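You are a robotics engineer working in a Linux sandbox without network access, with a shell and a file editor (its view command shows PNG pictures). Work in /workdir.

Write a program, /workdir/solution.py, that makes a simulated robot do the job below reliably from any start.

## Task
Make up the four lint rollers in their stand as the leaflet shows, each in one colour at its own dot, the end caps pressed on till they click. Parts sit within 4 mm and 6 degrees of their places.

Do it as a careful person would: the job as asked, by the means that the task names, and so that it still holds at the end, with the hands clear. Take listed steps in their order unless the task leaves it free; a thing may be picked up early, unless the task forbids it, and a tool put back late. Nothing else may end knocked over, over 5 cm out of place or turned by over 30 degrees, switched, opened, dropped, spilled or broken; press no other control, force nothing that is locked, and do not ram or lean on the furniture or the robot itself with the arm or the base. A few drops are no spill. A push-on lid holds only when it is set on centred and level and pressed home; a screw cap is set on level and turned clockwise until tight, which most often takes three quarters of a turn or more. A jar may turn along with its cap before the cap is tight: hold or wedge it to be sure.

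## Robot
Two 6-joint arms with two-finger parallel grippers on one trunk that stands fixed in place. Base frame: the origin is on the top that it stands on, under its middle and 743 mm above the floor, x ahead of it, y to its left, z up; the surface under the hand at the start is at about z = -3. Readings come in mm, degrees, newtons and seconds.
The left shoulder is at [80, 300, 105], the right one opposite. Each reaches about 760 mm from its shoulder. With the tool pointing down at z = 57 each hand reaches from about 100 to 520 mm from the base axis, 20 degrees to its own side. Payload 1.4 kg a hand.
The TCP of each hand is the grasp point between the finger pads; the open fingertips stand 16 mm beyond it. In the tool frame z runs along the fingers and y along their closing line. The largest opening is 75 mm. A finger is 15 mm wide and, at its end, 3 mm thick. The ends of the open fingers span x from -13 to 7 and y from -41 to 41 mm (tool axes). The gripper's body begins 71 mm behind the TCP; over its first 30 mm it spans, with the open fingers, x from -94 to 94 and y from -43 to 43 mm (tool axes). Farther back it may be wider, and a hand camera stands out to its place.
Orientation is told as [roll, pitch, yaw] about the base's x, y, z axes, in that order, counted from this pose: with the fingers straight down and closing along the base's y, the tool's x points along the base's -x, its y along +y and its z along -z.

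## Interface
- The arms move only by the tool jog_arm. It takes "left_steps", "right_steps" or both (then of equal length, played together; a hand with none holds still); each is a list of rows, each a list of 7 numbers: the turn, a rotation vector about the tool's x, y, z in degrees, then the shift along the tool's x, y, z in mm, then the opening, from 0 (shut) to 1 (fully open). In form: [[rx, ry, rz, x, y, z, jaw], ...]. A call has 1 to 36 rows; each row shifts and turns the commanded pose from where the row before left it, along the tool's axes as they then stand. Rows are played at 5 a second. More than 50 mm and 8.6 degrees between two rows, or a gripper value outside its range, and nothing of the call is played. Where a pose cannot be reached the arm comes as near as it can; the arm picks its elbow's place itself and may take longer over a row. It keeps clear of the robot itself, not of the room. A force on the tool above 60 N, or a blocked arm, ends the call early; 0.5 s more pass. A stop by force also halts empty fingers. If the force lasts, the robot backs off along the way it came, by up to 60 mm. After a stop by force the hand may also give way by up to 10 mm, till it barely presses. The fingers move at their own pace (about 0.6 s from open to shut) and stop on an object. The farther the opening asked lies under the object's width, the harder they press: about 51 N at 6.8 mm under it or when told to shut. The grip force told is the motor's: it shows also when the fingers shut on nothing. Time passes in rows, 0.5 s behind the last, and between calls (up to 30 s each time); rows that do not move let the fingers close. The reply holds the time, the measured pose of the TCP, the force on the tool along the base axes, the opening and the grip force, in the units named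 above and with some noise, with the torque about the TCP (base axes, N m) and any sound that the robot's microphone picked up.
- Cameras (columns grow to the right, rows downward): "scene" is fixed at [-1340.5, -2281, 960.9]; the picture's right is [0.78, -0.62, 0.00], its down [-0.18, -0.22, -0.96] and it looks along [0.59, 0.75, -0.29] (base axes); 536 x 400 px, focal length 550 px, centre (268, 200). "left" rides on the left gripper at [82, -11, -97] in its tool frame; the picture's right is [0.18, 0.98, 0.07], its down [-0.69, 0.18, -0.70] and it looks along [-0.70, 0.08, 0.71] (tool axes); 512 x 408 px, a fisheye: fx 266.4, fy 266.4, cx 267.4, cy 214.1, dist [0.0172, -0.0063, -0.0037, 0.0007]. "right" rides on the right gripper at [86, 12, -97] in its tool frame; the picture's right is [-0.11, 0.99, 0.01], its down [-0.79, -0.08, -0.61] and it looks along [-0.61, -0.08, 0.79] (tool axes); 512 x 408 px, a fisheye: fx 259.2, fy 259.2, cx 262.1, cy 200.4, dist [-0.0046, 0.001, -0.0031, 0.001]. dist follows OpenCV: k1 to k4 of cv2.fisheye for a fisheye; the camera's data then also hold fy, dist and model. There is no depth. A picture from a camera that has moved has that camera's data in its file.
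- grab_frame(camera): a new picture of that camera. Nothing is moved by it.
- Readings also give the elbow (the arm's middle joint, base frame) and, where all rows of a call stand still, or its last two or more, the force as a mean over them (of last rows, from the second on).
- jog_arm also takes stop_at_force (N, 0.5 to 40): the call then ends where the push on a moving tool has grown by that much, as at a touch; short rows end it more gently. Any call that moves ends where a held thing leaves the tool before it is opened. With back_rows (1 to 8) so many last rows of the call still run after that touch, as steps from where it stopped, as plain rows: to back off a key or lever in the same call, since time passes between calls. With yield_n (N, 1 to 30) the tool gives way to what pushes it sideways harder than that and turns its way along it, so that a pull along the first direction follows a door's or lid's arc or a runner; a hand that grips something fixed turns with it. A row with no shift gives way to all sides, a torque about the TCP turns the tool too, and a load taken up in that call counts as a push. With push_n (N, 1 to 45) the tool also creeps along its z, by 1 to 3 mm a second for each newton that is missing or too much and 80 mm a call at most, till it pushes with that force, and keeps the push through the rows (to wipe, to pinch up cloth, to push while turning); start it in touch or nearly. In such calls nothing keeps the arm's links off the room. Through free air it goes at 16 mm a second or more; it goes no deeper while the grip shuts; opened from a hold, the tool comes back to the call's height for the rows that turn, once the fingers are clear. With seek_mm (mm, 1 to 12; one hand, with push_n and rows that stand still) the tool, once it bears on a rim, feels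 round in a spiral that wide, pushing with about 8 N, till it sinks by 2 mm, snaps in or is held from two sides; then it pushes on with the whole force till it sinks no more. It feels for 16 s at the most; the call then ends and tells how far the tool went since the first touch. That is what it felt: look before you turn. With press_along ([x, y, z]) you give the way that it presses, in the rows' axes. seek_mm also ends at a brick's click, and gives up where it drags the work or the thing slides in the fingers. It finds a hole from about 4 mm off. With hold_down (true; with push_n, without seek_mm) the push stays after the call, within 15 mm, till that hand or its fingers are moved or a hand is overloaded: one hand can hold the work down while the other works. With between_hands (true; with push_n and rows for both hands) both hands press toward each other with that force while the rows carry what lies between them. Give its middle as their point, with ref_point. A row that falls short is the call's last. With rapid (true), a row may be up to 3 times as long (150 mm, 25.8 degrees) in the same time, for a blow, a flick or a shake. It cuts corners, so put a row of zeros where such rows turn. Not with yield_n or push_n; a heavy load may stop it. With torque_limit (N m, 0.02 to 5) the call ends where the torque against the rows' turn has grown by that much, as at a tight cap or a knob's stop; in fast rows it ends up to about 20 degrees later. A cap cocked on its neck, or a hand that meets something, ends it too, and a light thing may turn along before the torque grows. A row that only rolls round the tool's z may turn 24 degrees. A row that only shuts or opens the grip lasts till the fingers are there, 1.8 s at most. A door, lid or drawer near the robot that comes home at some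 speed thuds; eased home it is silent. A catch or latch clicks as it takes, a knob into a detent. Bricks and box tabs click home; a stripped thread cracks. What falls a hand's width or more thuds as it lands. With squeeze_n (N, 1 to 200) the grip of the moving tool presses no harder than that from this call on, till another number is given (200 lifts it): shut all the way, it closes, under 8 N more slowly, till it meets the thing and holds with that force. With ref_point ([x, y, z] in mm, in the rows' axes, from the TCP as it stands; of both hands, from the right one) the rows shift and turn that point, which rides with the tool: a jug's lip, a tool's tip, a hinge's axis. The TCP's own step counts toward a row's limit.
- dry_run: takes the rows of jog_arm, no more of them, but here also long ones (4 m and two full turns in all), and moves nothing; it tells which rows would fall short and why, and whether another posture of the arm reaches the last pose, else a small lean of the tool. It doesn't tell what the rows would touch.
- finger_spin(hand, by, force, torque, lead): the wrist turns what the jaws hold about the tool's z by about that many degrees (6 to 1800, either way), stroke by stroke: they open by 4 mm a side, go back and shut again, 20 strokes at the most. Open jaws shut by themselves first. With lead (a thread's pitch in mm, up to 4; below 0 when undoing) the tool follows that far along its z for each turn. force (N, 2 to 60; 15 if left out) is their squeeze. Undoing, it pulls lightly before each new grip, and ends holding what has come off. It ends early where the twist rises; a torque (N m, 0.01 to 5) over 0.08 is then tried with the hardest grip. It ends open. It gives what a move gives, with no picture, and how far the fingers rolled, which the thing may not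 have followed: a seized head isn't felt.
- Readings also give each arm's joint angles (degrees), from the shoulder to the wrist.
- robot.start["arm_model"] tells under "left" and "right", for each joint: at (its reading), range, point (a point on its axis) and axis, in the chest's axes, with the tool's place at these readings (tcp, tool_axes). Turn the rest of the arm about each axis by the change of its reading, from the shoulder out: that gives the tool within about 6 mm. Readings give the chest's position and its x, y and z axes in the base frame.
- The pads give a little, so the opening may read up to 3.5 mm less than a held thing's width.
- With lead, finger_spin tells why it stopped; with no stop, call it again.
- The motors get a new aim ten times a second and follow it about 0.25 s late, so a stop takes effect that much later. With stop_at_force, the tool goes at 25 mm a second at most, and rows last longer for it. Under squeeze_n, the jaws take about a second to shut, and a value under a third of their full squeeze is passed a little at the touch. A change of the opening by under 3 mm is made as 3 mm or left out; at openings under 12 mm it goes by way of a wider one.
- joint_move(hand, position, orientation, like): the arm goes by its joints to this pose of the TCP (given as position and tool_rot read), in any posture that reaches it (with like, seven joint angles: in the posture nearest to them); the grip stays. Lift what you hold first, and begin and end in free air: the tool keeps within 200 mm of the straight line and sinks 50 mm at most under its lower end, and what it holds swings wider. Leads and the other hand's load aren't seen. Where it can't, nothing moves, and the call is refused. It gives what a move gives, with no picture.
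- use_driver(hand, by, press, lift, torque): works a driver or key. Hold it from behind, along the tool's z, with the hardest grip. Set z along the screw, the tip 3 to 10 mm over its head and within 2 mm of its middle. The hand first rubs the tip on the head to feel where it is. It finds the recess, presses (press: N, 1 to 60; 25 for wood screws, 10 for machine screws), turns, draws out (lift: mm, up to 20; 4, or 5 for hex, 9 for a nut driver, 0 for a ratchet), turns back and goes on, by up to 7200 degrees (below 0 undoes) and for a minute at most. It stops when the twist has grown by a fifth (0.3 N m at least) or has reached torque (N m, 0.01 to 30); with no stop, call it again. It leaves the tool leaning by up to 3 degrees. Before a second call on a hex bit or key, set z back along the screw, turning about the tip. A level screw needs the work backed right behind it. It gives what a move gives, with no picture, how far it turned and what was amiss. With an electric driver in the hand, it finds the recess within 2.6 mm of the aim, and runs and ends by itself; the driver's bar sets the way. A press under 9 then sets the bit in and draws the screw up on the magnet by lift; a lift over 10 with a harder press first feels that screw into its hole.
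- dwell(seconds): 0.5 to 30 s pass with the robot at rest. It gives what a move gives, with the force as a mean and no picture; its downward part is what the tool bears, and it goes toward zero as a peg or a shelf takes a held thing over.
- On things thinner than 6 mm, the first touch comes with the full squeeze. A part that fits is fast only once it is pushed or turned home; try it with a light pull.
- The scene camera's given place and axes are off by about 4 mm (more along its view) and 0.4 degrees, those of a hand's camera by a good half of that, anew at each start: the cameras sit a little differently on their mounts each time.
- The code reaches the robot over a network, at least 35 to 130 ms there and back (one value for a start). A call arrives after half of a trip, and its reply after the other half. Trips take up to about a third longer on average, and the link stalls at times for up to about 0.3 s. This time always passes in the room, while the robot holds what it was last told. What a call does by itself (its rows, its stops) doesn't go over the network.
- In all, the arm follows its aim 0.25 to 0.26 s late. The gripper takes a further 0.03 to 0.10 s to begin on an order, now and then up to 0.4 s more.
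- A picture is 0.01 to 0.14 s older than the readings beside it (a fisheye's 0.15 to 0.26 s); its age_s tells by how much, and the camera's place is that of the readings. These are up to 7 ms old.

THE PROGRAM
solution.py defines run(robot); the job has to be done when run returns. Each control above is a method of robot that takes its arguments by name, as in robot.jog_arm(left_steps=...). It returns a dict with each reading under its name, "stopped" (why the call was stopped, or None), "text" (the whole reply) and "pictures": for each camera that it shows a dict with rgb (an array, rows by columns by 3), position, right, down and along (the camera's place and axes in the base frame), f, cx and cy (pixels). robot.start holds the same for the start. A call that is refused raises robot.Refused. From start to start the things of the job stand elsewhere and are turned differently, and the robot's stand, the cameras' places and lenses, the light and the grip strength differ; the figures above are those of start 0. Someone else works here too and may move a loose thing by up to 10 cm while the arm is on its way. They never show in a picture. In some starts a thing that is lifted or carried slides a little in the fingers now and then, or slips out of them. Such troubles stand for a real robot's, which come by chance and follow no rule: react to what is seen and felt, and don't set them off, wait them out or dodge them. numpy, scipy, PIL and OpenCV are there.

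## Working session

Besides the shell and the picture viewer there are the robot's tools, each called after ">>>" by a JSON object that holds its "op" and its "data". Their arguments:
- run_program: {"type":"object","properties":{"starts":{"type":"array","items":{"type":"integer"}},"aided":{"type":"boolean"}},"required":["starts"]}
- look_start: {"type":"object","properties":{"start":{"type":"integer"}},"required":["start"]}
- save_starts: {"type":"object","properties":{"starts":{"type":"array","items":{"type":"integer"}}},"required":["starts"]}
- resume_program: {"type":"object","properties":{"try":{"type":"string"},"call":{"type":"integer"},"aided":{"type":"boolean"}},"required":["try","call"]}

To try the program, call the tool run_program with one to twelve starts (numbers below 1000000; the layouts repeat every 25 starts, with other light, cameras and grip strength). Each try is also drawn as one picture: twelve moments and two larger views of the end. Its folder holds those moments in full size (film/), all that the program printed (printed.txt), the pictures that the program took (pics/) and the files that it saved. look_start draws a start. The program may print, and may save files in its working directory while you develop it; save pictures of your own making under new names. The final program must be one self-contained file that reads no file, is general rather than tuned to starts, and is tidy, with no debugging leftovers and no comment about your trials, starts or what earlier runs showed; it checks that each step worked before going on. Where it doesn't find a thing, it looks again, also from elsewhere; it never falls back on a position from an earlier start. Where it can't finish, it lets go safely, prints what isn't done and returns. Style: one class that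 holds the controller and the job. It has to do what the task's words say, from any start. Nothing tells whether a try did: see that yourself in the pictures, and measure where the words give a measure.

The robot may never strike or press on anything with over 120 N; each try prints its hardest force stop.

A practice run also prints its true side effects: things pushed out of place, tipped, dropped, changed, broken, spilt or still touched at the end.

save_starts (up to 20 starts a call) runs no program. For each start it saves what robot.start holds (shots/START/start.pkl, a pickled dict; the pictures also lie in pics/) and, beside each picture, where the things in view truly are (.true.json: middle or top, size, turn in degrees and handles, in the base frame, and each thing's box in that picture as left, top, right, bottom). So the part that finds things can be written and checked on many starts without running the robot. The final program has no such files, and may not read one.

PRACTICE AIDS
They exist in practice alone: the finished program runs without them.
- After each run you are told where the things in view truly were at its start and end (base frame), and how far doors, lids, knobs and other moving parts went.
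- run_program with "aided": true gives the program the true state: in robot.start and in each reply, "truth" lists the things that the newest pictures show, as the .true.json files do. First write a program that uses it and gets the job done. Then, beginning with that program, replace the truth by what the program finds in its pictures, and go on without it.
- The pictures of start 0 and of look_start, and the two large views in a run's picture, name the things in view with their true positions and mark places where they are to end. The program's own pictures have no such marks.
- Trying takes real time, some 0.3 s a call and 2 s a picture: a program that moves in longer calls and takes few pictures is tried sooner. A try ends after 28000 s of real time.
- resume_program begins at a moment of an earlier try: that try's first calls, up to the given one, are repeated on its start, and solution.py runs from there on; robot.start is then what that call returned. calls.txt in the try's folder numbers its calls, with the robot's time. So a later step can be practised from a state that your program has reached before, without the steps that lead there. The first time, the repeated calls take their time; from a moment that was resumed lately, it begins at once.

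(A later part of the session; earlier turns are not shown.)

>>> {"op": "run_program", "data": {"starts": [156,159,160,162,165,166,167,169,170,171,172,173]}}

```text
start 156: the program ran to its end; ended at 1710 s after 1148 calls; force stops 0; side effects: none; picture: runs/043_start156/film.png
truly, at the start (base frame, mm): roller stand middle [185.0, -184.0, 15.0], turned -99.0 degrees; orange roller handle middle [233.0, -518.0, 19.0], turned -89.0 degrees; orange guard ring middle [367.0, -239.0, 0.0], turned -85.0 degrees; roller core middle [209.0, 31.0, 43.0], turned 107.0 degrees; sticky refill middle [303.0, 54.0, 43.0], turned 35.0 degrees; blue roller handle middle [231.0, -417.0, 19.0], turned -89.0 degrees; blue guard ring middle [259.0, 207.0, 0.0], turned 63.0 degrees; roller core middle [186.0, 119.0, 43.0], turned 169.0 degrees; sticky refill middle [87.0, 143.0, 43.0], turned -98.0 degrees; green roller handle middle [233.0, -568.0, 19.0], turned -89.0 degrees; green guard ring middle [331.0, -39.0, 0.0], turned -57.0 degrees; roller core middle [111.0, 5.0, 43.0], turned -2.0 degrees; sticky refill middle [389.0, 54.0, 43.0], turned -148.0 degrees; red roller handle middle [232.0, -467.0, 19.0], turned -89.0 degrees; red guard ring middle [297.0, -260.0, 0.0], turned -71.0 degrees; roller core middle [424.0, 192.0, 43.0], turned -133.0 degrees
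truly, at the end (base frame, mm): roller stand middle [207.0, -175.0, 15.0], turned -91.0 degrees; orange roller handle middle [216.0, -61.0, 107.0], turned -54.0 degrees; orange guard ring middle [216.0, -61.0, 98.0], turned -68.0 degrees; sticky refill middle [214.0, -214.0, 151.0], turned 5.0 degrees; blue roller handle middle [215.0, -137.0, 107.0], turned -68.0 degrees; blue guard ring middle [216.0, -138.0, 98.0], turned 54.0 degrees; sticky refill middle [214.0, -290.0, 151.0], turned 150.0 degrees; green roller handle middle [214.0, -213.0, 107.0], turned -102.0 degrees; green guard ring middle [214.0, -213.0, 98.0], turned -123.0 degrees; sticky refill middle [215.0, -138.0, 151.0], turned 180.0 degrees; red roller handle middle [214.0, -289.0, 107.0], turned -56.0 degrees; red guard ring middle [214.0, -289.0, 98.0], turned -138.0 degrees; sticky refill middle [216.0, -62.0, 151.0], turned 151.0 degrees; orange end cap middle [216.0, -61.0, 208.0], turned 5.0 degrees; blue end cap middle [215.0, -137.0, 208.0], turned 107.0 degrees; green end cap middle [214.0, -213.0, 208.0], turned 71.0 degrees
Setback: stopped in row 6 (left hand): the held thing left the tool; the commanded pose is now the measured one
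Setback: the left arm was held up on its way
All four rollers are made up.

start 159: the program ran to its end; ended at 1551 s after 1142 calls; force stops 0; side effects: none; picture: runs/043_start159/film.png
truly, at the start (base frame, mm): roller stand middle [277.0, -86.0, 19.0], turned -82.0 degrees; orange roller handle middle [400.0, -430.0, 24.0], turned -87.0 degrees; orange guard ring middle [172.0, -284.0, 5.0], turned 32.0 degrees; roller core middle [237.0, 144.0, 48.0], turned 156.0 degrees; sticky refill middle [357.0, 105.0, 48.0], turned 34.0 degrees; blue roller handle middle [394.0, -331.0, 24.0], turned -86.0 degrees; blue guard ring middle [510.0, 199.0, 5.0], turned 159.0 degrees; roller core middle [397.0, -122.0, 48.0], turned -157.0 degrees; sticky refill middle [656.0, 204.0, 48.0], turned -49.0 degrees; green roller handle middle [403.0, -481.0, 24.0], turned -86.0 degrees; roller core middle [166.0, 54.0, 48.0], turned -93.0 degrees; sticky refill middle [445.0, 330.0, 48.0], turned -49.0 degrees; red roller handle middle [397.0, -380.0, 24.0], turned -87.0 degrees; red guard ring middle [383.0, 231.0, 5.0], turned -45.0 degrees; roller core middle [319.0, 150.0, 48.0], turned 95.0 degrees; sticky refill middle [271.0, 230.0, 48.0], turned 148.0 degrees
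truly, at the end (base frame, mm): roller stand middle [277.0, -86.0, 19.0], turned -82.0 degrees; orange roller handle middle [269.0, 27.0, 111.0], turned -69.0 degrees; orange guard ring middle [269.0, 27.0, 102.0], turned 165.0 degrees; sticky refill middle [280.0, -47.0, 155.0], turned 4.0 degrees; blue roller handle middle [280.0, -47.0, 111.0], turned -67.0 degrees; blue guard ring middle [280.0, -47.0, 102.0], turned 97.0 degrees; sticky refill middle [270.0, 26.0, 155.0], turned -90.0 degrees; green roller handle middle [290.0, -122.0, 111.0], turned -76.0 degrees; green guard ring middle [290.0, -122.0, 102.0], turned 41.0 degrees; sticky refill middle [291.0, -121.0, 155.0], turned -112.0 degrees; red roller handle middle [300.0, -196.0, 111.0], turned -94.0 degrees; red guard ring middle [301.0, -197.0, 102.0], turned -170.0 degrees; sticky refill middle [301.0, -196.0, 155.0], turned 123.0 degrees; orange end cap middle [269.0, 27.0, 211.0], turned -33.0 degrees; blue end cap middle [280.0, -47.0, 211.0], turned -146.0 degrees; green end cap middle [290.0, -122.0, 211.0], turned 99.0 degrees
Setback: the green ring is not where it was
Setback: stopped in row 13 (right hand): the held thing left the tool; the commanded pose is now the measured one
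All four rollers are made up.

start 160: the program ran to its end; ended at 1379 s after 982 calls; force stops 0; side effects: none; picture: runs/043_start160/film.png
truly, at the start (base frame, mm): roller stand middle [248.0, -102.0, 15.0], turned -91.0 degrees; orange roller handle middle [291.0, -426.0, 19.0], turned -84.0 degrees; orange guard ring middle [438.0, -146.0, 0.0], turned -70.0 degrees; roller core middle [342.0, 94.0, 44.0], turned 84.0 degrees; sticky refill middle [305.0, 210.0, 44.0], turned -175.0 degrees; blue roller handle middle [284.0, -324.0, 19.0], turned -84.0 degrees; blue guard ring middle [156.0, -198.0, 0.0], turned -170.0 degrees; roller core middle [217.0, 196.0, 44.0], turned 93.0 degrees; sticky refill middle [400.0, 183.0, 44.0], turned -111.0 degrees; green roller handle middle [285.0, -469.0, 19.0], turned -77.0 degrees; green guard ring middle [123.0, 5.0, 0.0], turned -148.0 degrees; roller core middle [470.0, 122.0, 44.0], turned -140.0 degrees; sticky refill middle [569.0, 122.0, 44.0], turned 125.0 degrees; red roller handle middle [285.0, -375.0, 19.0], turned -84.0 degrees; red guard ring middle [261.0, 123.0, 0.0], turned -36.0 degrees; roller core middle [392.0, 294.0, 44.0], turned -162.0 degrees
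truly, at the end (base frame, mm): roller stand middle [248.0, -102.0, 15.0], turned -91.0 degrees; orange roller handle middle [259.0, 13.0, 108.0], turned -17.0 degrees; orange guard ring middle [259.0, 12.0, 99.0], turned -76.0 degrees; sticky refill middle [257.0, -65.0, 153.0], turned 127.0 degrees; blue roller handle middle [257.0, -64.0, 108.0], turned -25.0 degrees; blue guard ring middle [257.0, -64.0, 99.0], turned -99.0 degrees; sticky refill middle [253.0, -217.0, 153.0], turned -105.0 degrees; green roller handle middle [255.0, -141.0, 108.0], turned -95.0 degrees; green guard ring middle [255.0, -141.0, 99.0], turned 110.0 degrees; sticky refill middle [259.0, 12.0, 153.0], turned 88.0 degrees; red roller handle middle [254.0, -218.0, 108.0], turned -97.0 degrees; red guard ring middle [254.0, -217.0, 99.0], turned -55.0 degrees; sticky refill middle [255.0, -142.0, 153.0], turned -44.0 degrees; orange end cap middle [259.0, 13.0, 211.0], turned 169.0 degrees; blue end cap middle [257.0, -64.0, 211.0], turned -11.0 degrees; green end cap middle [255.0, -141.0, 211.0], turned 80.0 degrees
Setback: the blue ring is not where it was
All four rollers are made up.

start 162: the program ran to its end; ended at 1379 s after 1000 calls; force stops 0; side effects: none; picture: runs/043_start162/film.png
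truly, at the start (base frame, mm): roller stand middle [271.0, -114.0, 16.0], turned -91.0 degrees; orange roller handle middle [364.0, -428.0, 20.0], turned -97.0 degrees; orange guard ring middle [376.0, -228.0, 1.0], turned -88.0 degrees; sticky refill middle [439.0, 95.0, 45.0], turned 15.0 degrees; blue roller handle middle [377.0, -326.0, 20.0], turned -97.0 degrees; roller core middle [153.0, 169.0, 45.0], turned -80.0 degrees; sticky refill middle [415.0, 3.0, 45.0], turned -60.0 degrees; green roller handle middle [358.0, -477.0, 20.0], turned -97.0 degrees; green guard ring middle [456.0, -85.0, 1.0], turned 53.0 degrees; roller core middle [390.0, 200.0, 45.0], turned 73.0 degrees; sticky refill middle [476.0, 318.0, 45.0], turned 108.0 degrees; red roller handle middle [371.0, -375.0, 20.0], turned -97.0 degrees; red guard ring middle [273.0, 110.0, 1.0], turned 145.0 degrees; roller core middle [266.0, 259.0, 45.0], turned 3.0 degrees; sticky refill middle [529.0, 251.0, 45.0], turned 179.0 degrees; orange end cap middle [376.0, -81.0, 4.0], turned 68.0 degrees
truly, at the end (base frame, mm): roller stand middle [271.0, -114.0, 16.0], turned -91.0 degrees; orange roller handle middle [281.0, 2.0, 110.0], turned -9.0 degrees; orange guard ring middle [281.0, 2.0, 101.0], turned -110.0 degrees; sticky refill middle [281.0, 1.0, 155.0], turned -11.0 degrees; blue roller handle middle [280.0, -75.0, 110.0], turned -38.0 degrees; blue guard ring middle [280.0, -76.0, 100.0], turned -130.0 degrees; sticky refill middle [279.0, -229.0, 155.0], turned -103.0 degrees; green roller handle middle [279.0, -152.0, 110.0], turned -90.0 degrees; green guard ring middle [278.0, -153.0, 100.0], turned 22.0 degrees; sticky refill middle [278.0, -152.0, 155.0], turned 24.0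 degrees; red roller handle middle [278.0, -229.0, 110.0], turned -62.0 degrees; red guard ring middle [279.0, -229.0, 101.0], turned 142.0 degrees; sticky refill middle [281.0, -75.0, 155.0], turned 119.0 degrees; orange end cap middle [280.0, 2.0, 213.0], turned 55.0 degrees; blue end cap middle [280.0, -75.0, 213.0], turned 147.0 degrees; green end cap middle [279.0, -152.0, 213.0], turned 143.0 degrees
Setback: the orange cap is not where it was
All four rollers are made up.

start 165: the program ran to its end; ended at 1708 s after 1194 calls; force stops 0; side effects: none; picture: runs/043_start165/film.png
truly, at the start (base frame, mm): roller stand middle [211.0, -145.0, 11.0], turned 94.0 degrees; orange roller handle middle [352.0, -452.0, 15.0], turned -90.0 degrees; orange guard ring middle [348.0, -274.0, -4.0], turned -95.0 degrees; roller core middle [166.0, 59.0, 39.0], turned 176.0 degrees; sticky refill middle [221.0, 234.0, 39.0], turned 126.0 degrees; blue roller handle middle [352.0, -353.0, 15.0], turned -90.0 degrees; blue guard ring middle [360.0, -94.0, -4.0], turned -106.0 degrees; roller core middle [369.0, 291.0, 39.0], turned 19.0 degrees; sticky refill middle [398.0, 110.0, 39.0], turned 74.0 degrees; green roller handle middle [352.0, -501.0, 15.0], turned -90.0 degrees; green guard ring middle [308.0, 135.0, -4.0], turned 94.0 degrees; roller core middle [467.0, 76.0, 39.0], turned -43.0 degrees; sticky refill middle [535.0, 192.0, 39.0], turned 126.0 degrees; red roller handle middle [352.0, -403.0, 15.0], turned -90.0 degrees; red guard ring middle [337.0, -173.0, -4.0], turned -67.0 degrees; roller core middle [314.0, 280.0, 39.0], turned 106.0 degrees
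truly, at the end (base frame, mm): roller stand middle [211.0, -145.0, 11.0], turned 94.0 degrees; orange roller handle middle [211.0, -257.0, 102.0], turned -58.0 degrees; orange guard ring middle [211.0, -257.0, 93.0], turned -115.0 degrees; sticky refill middle [195.0, -34.0, 145.0], turned 123.0 degrees; blue roller handle middle [206.0, -183.0, 102.0], turned -78.0 degrees; blue guard ring middle [206.0, -183.0, 93.0], turned -151.0 degrees; sticky refill middle [212.0, -256.0, 145.0], turned 33.0 degrees; green roller handle middle [200.0, -109.0, 102.0], turned -66.0 degrees; green guard ring middle [201.0, -109.0, 93.0], turned 34.0 degrees; sticky refill middle [205.0, -184.0, 145.0], turned 68.0 degrees; red roller handle middle [195.0, -34.0, 102.0], turned -52.0 degrees; roller core middle [200.0, -109.0, 145.0], turned 61.0 degrees; sticky refill middle [201.0, -109.0, 145.0], turned 101.0 degrees; orange end cap middle [211.0, -257.0, 202.0], turned 68.0 degrees; blue end cap middle [206.0, -183.0, 202.0], turned 82.0 degrees; green end cap middle [200.0, -109.0, 202.0], turned 123.0 degrees
Setback: the orange cap is not where it was
All four rollers are made up.

start 166: the program ran to its end; ended at 1449 s after 1045 calls; force stops 0; side effects: none; picture: runs/043_start166/film.png
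truly, at the start (base frame, mm): roller stand middle [185.0, -58.0, 13.0], turned 95.0 degrees; orange roller handle middle [420.0, -444.0, 17.0], turned -85.0 degrees; orange guard ring middle [390.0, -220.0, -2.0], turned -93.0 degrees; roller core middle [260.0, 103.0, 41.0], turned 21.0 degrees; sticky refill middle [283.0, 276.0, 42.0], turned -90.0 degrees; blue roller handle middle [403.0, -344.0, 17.0], turned -85.0 degrees; blue guard ring middle [354.0, -136.0, -2.0], turned 168.0 degrees; roller core middle [134.0, 206.0, 41.0], turned 12.0 degrees; sticky refill middle [395.0, 347.0, 42.0], turned -32.0 degrees; green roller handle middle [424.0, -494.0, 17.0], turned -85.0 degrees; green guard ring middle [347.0, 169.0, -2.0], turned 44.0 degrees; roller core middle [317.0, -53.0, 41.0], turned -138.0 degrees; sticky refill middle [397.0, 269.0, 42.0], turned -86.0 degrees; red roller handle middle [416.0, -395.0, 17.0], turned -85.0 degrees; red guard ring middle [92.0, -139.0, -2.0], turned 6.0 degrees; roller core middle [428.0, 84.0, 41.0], turned 114.0 degrees
truly, at the end (base frame, mm): roller stand middle [185.0, -58.0, 13.0], turned 95.0 degrees; orange roller handle middle [187.0, -172.0, 105.0], turned -70.0 degrees; orange guard ring middle [187.0, -173.0, 96.0], turned -85.0 degrees; sticky refill middle [182.0, -97.0, 149.0], turned -174.0 degrees; blue roller handle middle [181.0, -96.0, 105.0], turned -84.0 degrees; blue guard ring middle [181.0, -97.0, 96.0], turned 141.0 degrees; sticky refill middle [167.0, 54.0, 149.0], turned -106.0 degrees; green roller handle middle [174.0, -21.0, 105.0], turned -49.0 degrees; green guard ring middle [175.0, -21.0, 96.0], turned 6.0 degrees; sticky refill middle [174.0, -22.0, 149.0], turned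 160.0 degrees; red roller handle middle [168.0, 54.0, 105.0], turned -32.0 degrees; red guard ring middle [168.0, 54.0, 96.0], turned 35.0 degrees; sticky refill middle [188.0, -173.0, 149.0], turned 45.0 degrees; orange end cap middle [187.0, -172.0, 206.0], turned 86.0 degrees; blue end cap middle [181.0, -96.0, 206.0], turned 134.0 degrees; green end cap middle [174.0, -21.0, 206.0], turned 87.0 degrees
All four rollers are made up.

start 167: the program ran to its end; ended at 1348 s after 961 calls; force stops 0; side effects: none; picture: runs/043_start167/film.png
truly, at the start (base frame, mm): roller stand middle [251.0, 57.0, 16.0], turned -83.0 degrees; orange roller handle middle [327.0, -289.0, 20.0], turned -83.0 degrees; orange guard ring middle [386.0, -66.0, 1.0], turned 164.0 degrees; roller core middle [152.0, 384.0, 43.0], turned 36.0 degrees; sticky refill middle [453.0, 163.0, 43.0], turned 162.0 degrees; blue roller handle middle [316.0, -191.0, 20.0], turned -84.0 degrees; blue guard ring middle [393.0, 306.0, 1.0], turned 87.0 degrees; roller core middle [672.0, 343.0, 43.0], turned -48.0 degrees; sticky refill middle [267.0, 301.0, 43.0], turned 151.0 degrees; green roller handle middle [330.0, -337.0, 20.0], turned -83.0 degrees; green guard ring middle [299.0, 417.0, 1.0], turned -56.0 degrees; roller core middle [334.0, 253.0, 43.0], turned 79.0 degrees; sticky refill middle [479.0, 431.0, 43.0], turned 100.0 degrees; red roller handle middle [321.0, -240.0, 20.0], turned -83.0 degrees; red guard ring middle [406.0, 34.0, 1.0], turned 163.0 degrees; roller core middle [653.0, 257.0, 43.0], turned -19.0 degrees
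truly, at the end (base frame, mm): roller stand middle [251.0, 57.0, 16.0], turned -84.0 degrees; orange roller handle middle [246.0, 166.0, 104.0], turned -15.0 degrees; orange guard ring middle [246.0, 167.0, 96.0], turned -132.0 degrees; sticky refill middle [270.0, -50.0, 147.0], turned 152.0 degrees; blue roller handle middle [254.0, 94.0, 104.0], turned -31.0 degrees; blue guard ring middle [254.0, 94.0, 96.0], turned 159.0 degrees; sticky refill middle [246.0, 167.0, 147.0], turned 80.0 degrees; green roller handle middle [262.0, 22.0, 104.0], turned -71.0 degrees; green guard ring middle [262.0, 22.0, 96.0], turned -153.0 degrees; sticky refill middle [253.0, 94.0, 147.0], turned 24.0 degrees; red roller handle middle [270.0, -51.0, 104.0], turned -63.0 degrees; red guard ring middle [271.0, -51.0, 96.0], turned 138.0 degrees; sticky refill middle [262.0, 21.0, 147.0], turned 114.0 degrees; orange end cap middle [246.0, 166.0, 202.0], turned 71.0 degrees; blue end cap middle [254.0, 94.0, 202.0], turned 150.0 degrees; green end cap middle [262.0, 22.0, 202.0], turned 150.0 degrees
Setback: the orange ring is not where it was
All four rollers are made up.

start 169: the program ran to its end; ended at 1586 s after 1107 calls; force stops 0; side effects: none; picture: runs/043_start169/film.png
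truly, at the start (base frame, mm): roller stand middle [213.0, -155.0, 19.0], turned -92.0 degrees; orange roller handle middle [311.0, -486.0, 23.0], turned -92.0 degrees; orange guard ring middle [311.0, -270.0, 4.0], turned 46.0 degrees; roller core middle [118.0, 3.0, 48.0], turned -91.0 degrees; sticky refill middle [364.0, 272.0, 48.0], turned 35.0 degrees; blue roller handle middle [314.0, -385.0, 23.0], turned -92.0 degrees; blue guard ring middle [194.0, 151.0, 4.0], turned -34.0 degrees; roller core middle [288.0, 68.0, 48.0], turned 3.0 degrees; sticky refill middle [387.0, 19.0, 48.0], turned -13.0 degrees; green roller handle middle [309.0, -539.0, 23.0], turned -92.0 degrees; roller core middle [273.0, 262.0, 48.0], turned -73.0 degrees; sticky refill middle [23.0, 107.0, 48.0], turned 176.0 degrees; red roller handle middle [313.0, -437.0, 23.0], turned -92.0 degrees; red guard ring middle [296.0, -193.0, 4.0], turned -89.0 degrees; roller core middle [583.0, 141.0, 48.0], turned 131.0 degrees; sticky refill middle [443.0, 87.0, 48.0], turned -24.0 degrees
truly, at the end (base frame, mm): roller stand middle [213.0, -155.0, 19.0], turned -92.0 degrees; orange roller handle middle [226.0, -40.0, 112.0], turned -70.0 degrees; orange guard ring middle [226.0, -40.0, 103.0], turned 65.0 degrees; sticky refill middle [220.0, -195.0, 157.0], turned -41.0 degrees; blue roller handle middle [223.0, -117.0, 112.0], turned -70.0 degrees; blue guard ring middle [223.0, -117.0, 103.0], turned 42.0 degrees; sticky refill middle [216.0, -270.0, 157.0], turned -67.0 degrees; green roller handle middle [219.0, -193.0, 112.0], turned -68.0 degrees; green guard ring middle [220.0, -194.0, 103.0], turned 99.0 degrees; sticky refill middle [226.0, -40.0, 157.0], turned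 -165.0 degrees; red roller handle middle [216.0, -270.0, 112.0], turned -50.0 degrees; red guard ring middle [216.0, -270.0, 103.0], turned -149.0 degrees; sticky refill middle [223.0, -117.0, 157.0], turned 2.0 degrees; orange end cap middle [226.0, -40.0, 215.0], turned -156.0 degrees; blue end cap middle [223.0, -117.0, 215.0], turned 111.0 degrees; green end cap middle [219.0, -193.0, 215.0], turned 71.0 degrees
Setback: stopped in row 11 (left hand): the held thing left the tool; the commanded pose is now the measured one
All four rollers are made up.

start 170: the program ran to its end; ended at 1636 s after 1116 calls; force stops 0; side effects: none; picture: runs/043_start170/film.png
truly, at the start (base frame, mm): roller stand middle [167.0, -124.0, 13.0], turned -79.0 degrees; orange roller handle middle [389.0, -475.0, 17.0], turned -85.0 degrees; orange guard ring middle [330.0, -237.0, -3.0], turned 70.0 degrees; roller core middle [74.0, 106.0, 42.0], turned 42.0 degrees; sticky refill middle [534.0, 149.0, 42.0], turned -161.0 degrees; blue roller handle middle [380.0, -371.0, 17.0], turned -85.0 degrees; blue guard ring middle [351.0, -114.0, -3.0], turned -102.0 degrees; roller core middle [180.0, 145.0, 42.0], turned 31.0 degrees; sticky refill middle [279.0, -28.0, 42.0], turned 97.0 degrees; green roller handle middle [393.0, -526.0, 17.0], turned -85.0 degrees; green guard ring middle [354.0, 251.0, -3.0], turned -42.0 degrees; roller core middle [329.0, 151.0, 42.0], turned 25.0 degrees; sticky refill middle [406.0, 177.0, 42.0], turned -81.0 degrees; red roller handle middle [384.0, -424.0, 17.0], turned -85.0 degrees; red guard ring middle [269.0, 43.0, -3.0], turned -116.0 degrees; roller core middle [539.0, 227.0, 42.0], turned -166.0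 degrees
truly, at the end (base frame, mm): roller stand middle [167.0, -124.0, 13.0], turned -79.0 degrees; orange roller handle middle [152.0, -9.0, 107.0], turned -28.0 degrees; orange guard ring middle [153.0, -8.0, 97.0], turned 62.0 degrees; sticky refill middle [168.0, -85.0, 152.0], turned 143.0 degrees; blue roller handle middle [168.0, -85.0, 107.0], turned -70.0 degrees; blue guard ring middle [168.0, -84.0, 97.0], turned -178.0 degrees; sticky refill middle [152.0, -9.0, 152.0], turned 92.0 degrees; green roller handle middle [183.0, -160.0, 107.0], turned -6.0 degrees; green guard ring middle [183.0, -161.0, 97.0], turned -81.0 degrees; sticky refill middle [182.0, -161.0, 152.0], turned -123.0 degrees; red roller handle middle [198.0, -236.0, 107.0], turned -6.0 degrees; red guard ring middle [198.0, -237.0, 97.0], turned -140.0 degrees; sticky refill middle [199.0, -236.0, 152.0], turned 12.0 degrees; orange end cap middle [152.0, -9.0, 210.0], turned 8.0 degrees; blue end cap middle [168.0, -85.0, 210.0], turned -81.0 degrees; green end cap middle [183.0, -160.0, 210.0], turned 126.0 degrees
All four rollers are made up.

start 171: the program ran to its end; ended at 1537 s after 1124 calls; force stops 0; side effects: none; picture: runs/043_start171/film.png
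truly, at the start (base frame, mm): roller stand middle [183.0, -198.0, 14.0], turned -87.0 degrees; orange roller handle middle [388.0, -484.0, 18.0], turned -87.0 degrees; orange guard ring middle [321.0, -242.0, 0.0], turned -144.0 degrees; roller core middle [393.0, 134.0, 42.0], turned -6.0 degrees; sticky refill middle [269.0, 57.0, 42.0], turned -101.0 degrees; blue roller handle middle [383.0, -387.0, 18.0], turned -87.0 degrees; blue guard ring middle [273.0, -160.0, 0.0], turned 41.0 degrees; roller core middle [264.0, 192.0, 42.0], turned -64.0 degrees; sticky refill middle [438.0, 244.0, 42.0], turned 145.0 degrees; green roller handle middle [390.0, -531.0, 18.0], turned -88.0 degrees; green guard ring middle [90.0, 27.0, 0.0], turned -163.0 degrees; sticky refill middle [433.0, 66.0, 42.0], turned -95.0 degrees; red roller handle middle [385.0, -434.0, 18.0], turned -87.0 degrees; red guard ring middle [304.0, -35.0, 0.0], turned -3.0 degrees; roller core middle [555.0, 156.0, 42.0], turned -55.0 degrees; sticky refill middle [475.0, 161.0, 42.0], turned -60.0 degrees
truly, at the end (base frame, mm): roller stand middle [195.0, -182.0, 14.0], turned -78.0 degrees; orange roller handle middle [180.0, -74.0, 103.0], turned -66.0 degrees; orange guard ring middle [180.0, -74.0, 94.0], turned -139.0 degrees; sticky refill middle [180.0, -73.0, 146.0], turned -125.0 degrees; blue roller handle middle [195.0, -145.0, 103.0], turned -52.0 degrees; blue guard ring middle [195.0, -146.0, 94.0], turned 25.0 degrees; sticky refill middle [210.0, -218.0, 146.0], turned 90.0 degrees; green roller handle middle [210.0, -216.0, 103.0], turned -5.0 degrees; green guard ring middle [210.0, -217.0, 94.0], turned -28.0 degrees; roller core middle [180.0, -73.0, 145.0], turned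 157.0 degrees; sticky refill middle [225.0, -287.0, 146.0], turned -122.0 degrees; red roller handle middle [225.0, -288.0, 103.0], turned 5.0 degrees; red guard ring middle [225.0, -288.0, 94.0], turned -68.0 degrees; roller core middle [195.0, -145.0, 145.0], turned -112.0 degrees; sticky refill middle [195.0, -146.0, 146.0], turned -113.0 degrees; orange end cap middle [180.0, -74.0, 200.0], turned 168.0 degrees
Setback: the blue ring is not where it was
Setback: the red cap is not on its roller
All four rollers are made up.

start 172: the program ran to its end; ended at 1545 s after 1097 calls; force stops 0; side effects: none; picture: runs/043_start172/film.png
truly, at the start (base frame, mm): roller stand middle [237.0, -126.0, 14.0], turned -89.0 degrees; orange roller handle middle [335.0, -458.0, 19.0], turned -85.0 degrees; orange guard ring middle [334.0, -241.0, -1.0], turned -44.0 degrees; roller core middle [202.0, 90.0, 44.0], turned 136.0 degrees; sticky refill middle [267.0, 283.0, 44.0], turned -36.0 degrees; blue roller handle middle [326.0, -354.0, 19.0], turned -85.0 degrees; blue guard ring middle [282.0, 99.0, -1.0], turned 170.0 degrees; roller core middle [164.0, 186.0, 44.0], turned -29.0 degrees; green roller handle middle [340.0, -512.0, 19.0], turned -85.0 degrees; green guard ring middle [58.0, -147.0, -1.0], turned -92.0 degrees; roller core middle [227.0, 200.0, 44.0], turned 152.0 degrees; sticky refill middle [380.0, 82.0, 44.0], turned 126.0 degrees; red roller handle middle [331.0, -408.0, 19.0], turned -85.0 degrees; red guard ring middle [399.0, -45.0, -1.0], turned -55.0 degrees; roller core middle [389.0, 161.0, 44.0], turned 124.0 degrees; sticky refill middle [422.0, 246.0, 44.0], turned -124.0 degrees
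truly, at the end (base frame, mm): roller stand middle [237.0, -126.0, 14.0], turned -89.0 degrees; orange roller handle middle [243.0, -8.0, 110.0], turned -54.0 degrees; orange guard ring middle [243.0, -8.0, 100.0], turned -13.0 degrees; sticky refill middle [246.0, -165.0, 156.0], turned -102.0 degrees; blue roller handle middle [244.0, -87.0, 110.0], turned -81.0 degrees; blue guard ring middle [245.0, -88.0, 100.0], turned 4.0 degrees; sticky refill middle [244.0, -9.0, 156.0], turned 29.0 degrees; green roller handle middle [246.0, -165.0, 110.0], turned -110.0 degrees; green guard ring middle [247.0, -165.0, 100.0], turned -131.0 degrees; sticky refill middle [247.0, -243.0, 156.0], turned 88.0 degrees; red roller handle middle [248.0, -244.0, 110.0], turned 2.0 degrees; red guard ring middle [248.0, -244.0, 100.0], turned -96.0 degrees; sticky refill middle [244.0, -88.0, 156.0], turned -179.0 degrees; orange end cap middle [243.0, -8.0, 215.0], turned -179.0 degrees; blue end cap middle [244.0, -87.0, 215.0], turned 166.0 degrees; green end cap middle [246.0, -165.0, 215.0], turned 74.0 degrees
Setback: the blue cap is not where it was
All four rollers are made up.

start 173: the program ran to its end; ended at 1414 s after 1017 calls; force stops 0; side effects: none; picture: runs/043_start173/film.png
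truly, at the start (base frame, mm): roller stand middle [254.0, -112.0, 17.0], turned -84.0 degrees; orange roller handle middle [384.0, -419.0, 21.0], turned -76.0 degrees; roller core middle [520.0, 132.0, 47.0], turned 91.0 degrees; sticky refill middle [138.0, 51.0, 48.0], turned 71.0 degrees; blue roller handle middle [357.0, -313.0, 21.0], turned -76.0 degrees; blue guard ring middle [379.0, -68.0, 0.0], turned -81.0 degrees; roller core middle [391.0, 216.0, 47.0], turned -39.0 degrees; sticky refill middle [318.0, 99.0, 48.0], turned -5.0 degrees; green roller handle middle [397.0, -470.0, 21.0], turned -76.0 degrees; green guard ring middle [237.0, 153.0, 0.0], turned -108.0 degrees; roller core middle [520.0, 269.0, 47.0], turned -93.0 degrees; sticky refill middle [401.0, 108.0, 48.0], turned -51.0 degrees; red roller handle middle [370.0, -364.0, 21.0], turned -76.0 degrees; red guard ring middle [365.0, -216.0, 0.0], turned -81.0 degrees; roller core middle [36.0, 106.0, 47.0], turned -30.0 degrees; sticky refill middle [239.0, 256.0, 48.0], turned 29.0 degrees
truly, at the end (base frame, mm): roller stand middle [254.0, -112.0, 17.0], turned -84.0 degrees; orange roller handle middle [250.0, 11.0, 116.0], turned -59.0 degrees; orange guard ring middle [250.0, 10.0, 106.0], turned 63.0 degrees; sticky refill middle [274.0, -233.0, 164.0], turned 26.0 degrees; blue roller handle middle [258.0, -71.0, 116.0], turned -64.0 degrees; blue guard ring middle [259.0, -71.0, 106.0], turned -38.0 degrees; sticky refill middle [258.0, -71.0, 164.0], turned -29.0 degrees; green roller handle middle [266.0, -152.0, 116.0], turned -67.0 degrees; green guard ring middle [266.0, -153.0, 106.0], turned -109.0 degrees; sticky refill middle [250.0, 11.0, 164.0], turned -79.0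 degrees; red roller handle middle [274.0, -234.0, 116.0], turned -47.0 degrees; red guard ring middle [274.0, -233.0, 106.0], turned -158.0 degrees; sticky refill middle [265.0, -152.0, 164.0], turned -49.0 degrees; orange end cap middle [250.0, 11.0, 226.0], turned 93.0 degrees; blue end cap middle [258.0, -71.0, 226.0], turned 128.0 degrees; green end cap middle [266.0, -152.0, 226.0], turned 101.0 degrees
All four rollers are made up.
```

```bash
cd /workdir; cat ends.py; ls runs/043_start171; head -3 runs/043_start171/calls.txt; for d in runs/043_start*; do echo $d snaps $(grep -c -i snap $d/calls.txt) thud $(grep -c -i thud $d/calls.txt); done; python ends.py 043
```

```text
import sys,glob,cv2,numpy as np
ims=[]
for d in sorted(glob.glob(f'/workdir/runs/{sys.argv[1]}_start*')):
    im=cv2.imread(sorted(glob.glob(d+'/film/*.png'))[-1]);im=cv2.resize(im,(480,358));cv2.putText(im,d.split('start')[-1],(5,22),0,.8,(0,255,255),2);ims.append(im)
ims+=[0*ims[0]]*(-len(ims)%4)
cv2.imwrite('/workdir/tmp/a.png',np.vstack([np.hstack(ims[i:i+4]) for i in range(0,len(ims),4)]))
calls.txt
film
film.png
pics
printed.txt
solution.py
1 0.8 s joint_move
2 2.1 s jog_arm
3 2.9 s joint_move
runs/043_start156 snaps 0 thud 0
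runs/043_start159 snaps 0 thud 0
runs/043_start160 snaps 0 thud 0
runs/043_start162 snaps 0 thud 0
runs/043_start165 snaps 0 thud 0
runs/043_start166 snaps 0 thud 0
runs/043_start167 snaps 0 thud 0
runs/043_start169 snaps 0 thud 0
runs/043_start170 snaps 0 thud 0
runs/043_start171 snaps 0 thud 0
runs/043_start172 snaps 0 thud 0
runs/043_start173 snaps 0 thud 0
```

View /workdir/tmp/a.png

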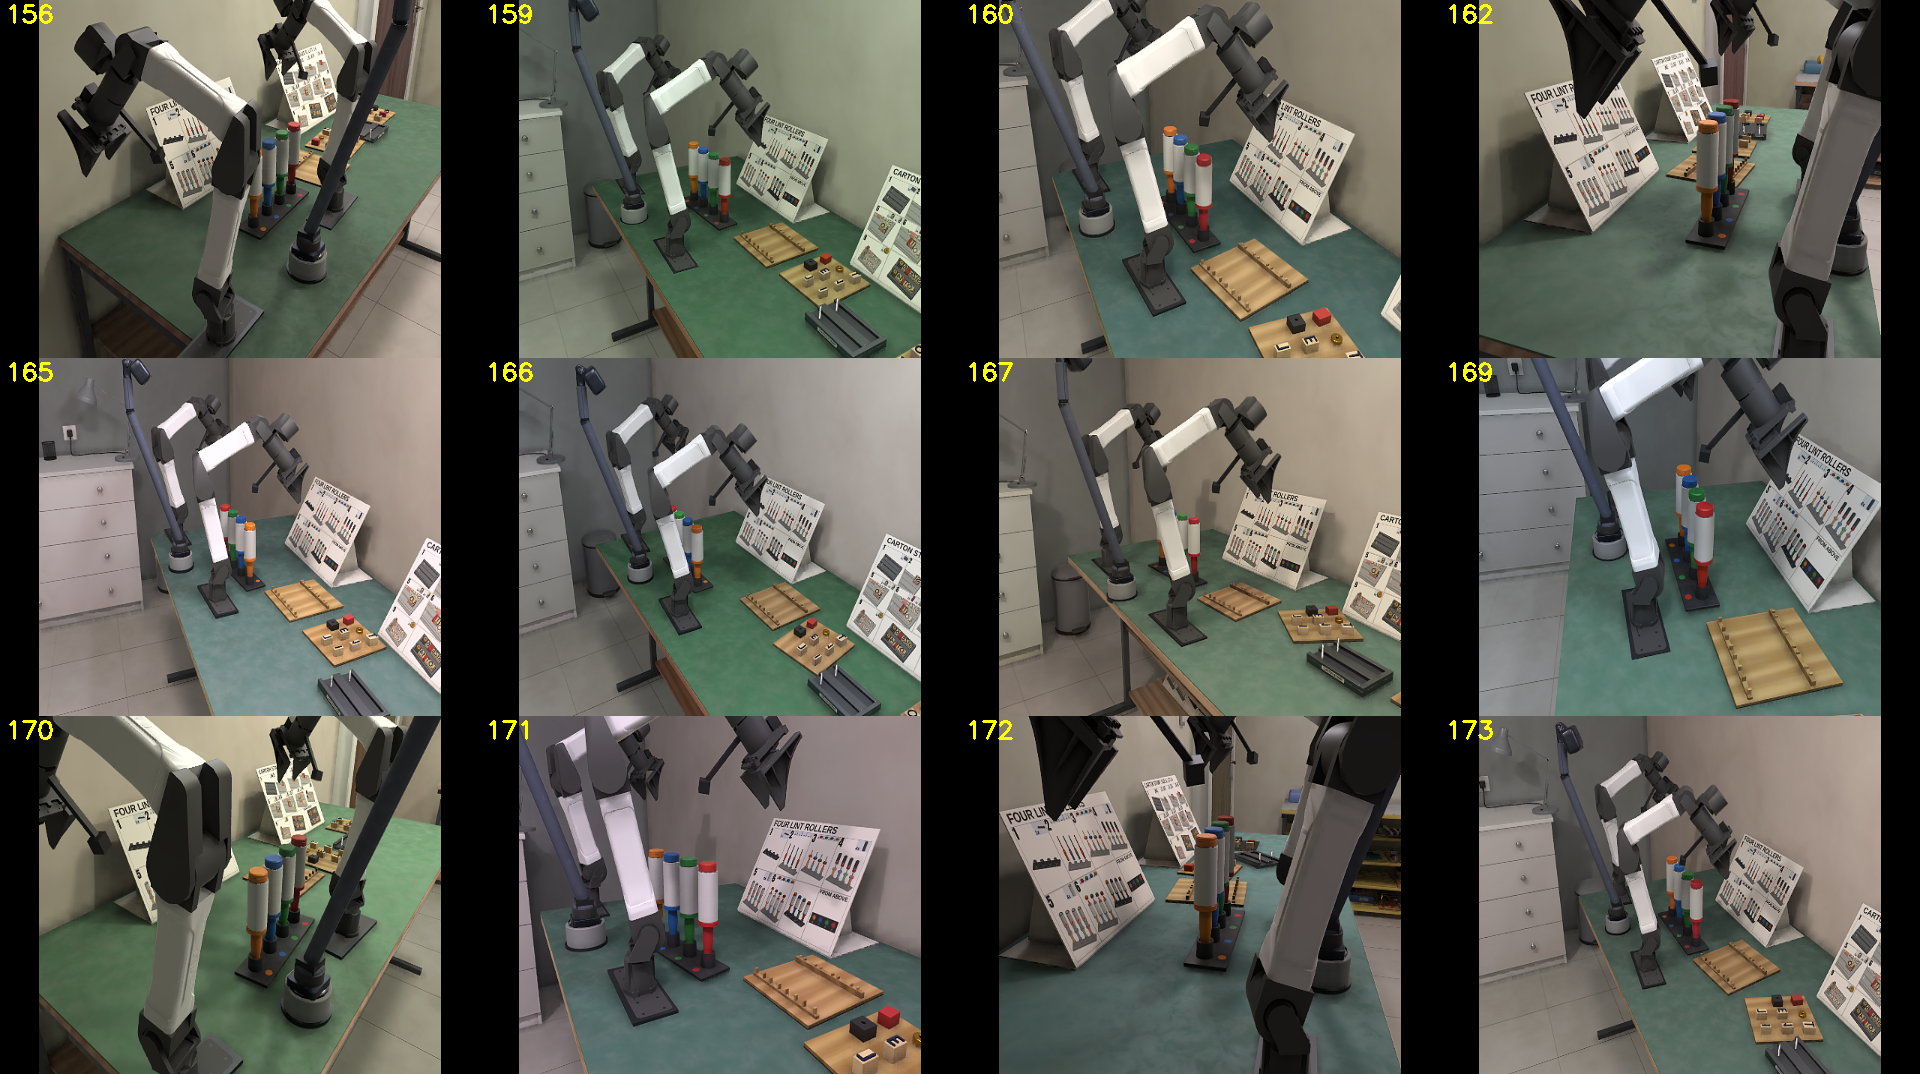

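```bash
cd /workdir && ls runs/043_start171/pics | tail -8; cat > t133.py <<'E'
import sys,glob,cv2,numpy as np
ims=[]
for d in sorted(glob.glob(f'/workdir/runs/{sys.argv[1]}_start*')):
    fs=sorted(glob.glob(d+'/pics/*.png'),key=lambda f:int(f.split('/')[-1].split('_')[0]))
    im=cv2.imread(fs[int(sys.argv[2])]);im=cv2.resize(im,(512,408));cv2.putText(im,d.split('start')[-1]+' '+fs[int(sys.argv[2])].split('/')[-1],(5,22),0,.7,(0,255,255),2);ims.append(im)
ims+=[0*ims[0]]*(-len(ims)%4)
cv2.imwrite('/workdir/tmp/a.png',np.vstack([np.hstack(ims[i:i+4]) for i in range(0,len(ims),4)]))
E
python t133.py 043 -4; grep -n "^COLOURS" solution.py
```

```text
984_left.json
984_left.png
985_right.json
985_right.png
990_right.json
990_right.png
993_right.json
993_right.png
281:COLOURS = ("red", "orange", "green", "blue")
```

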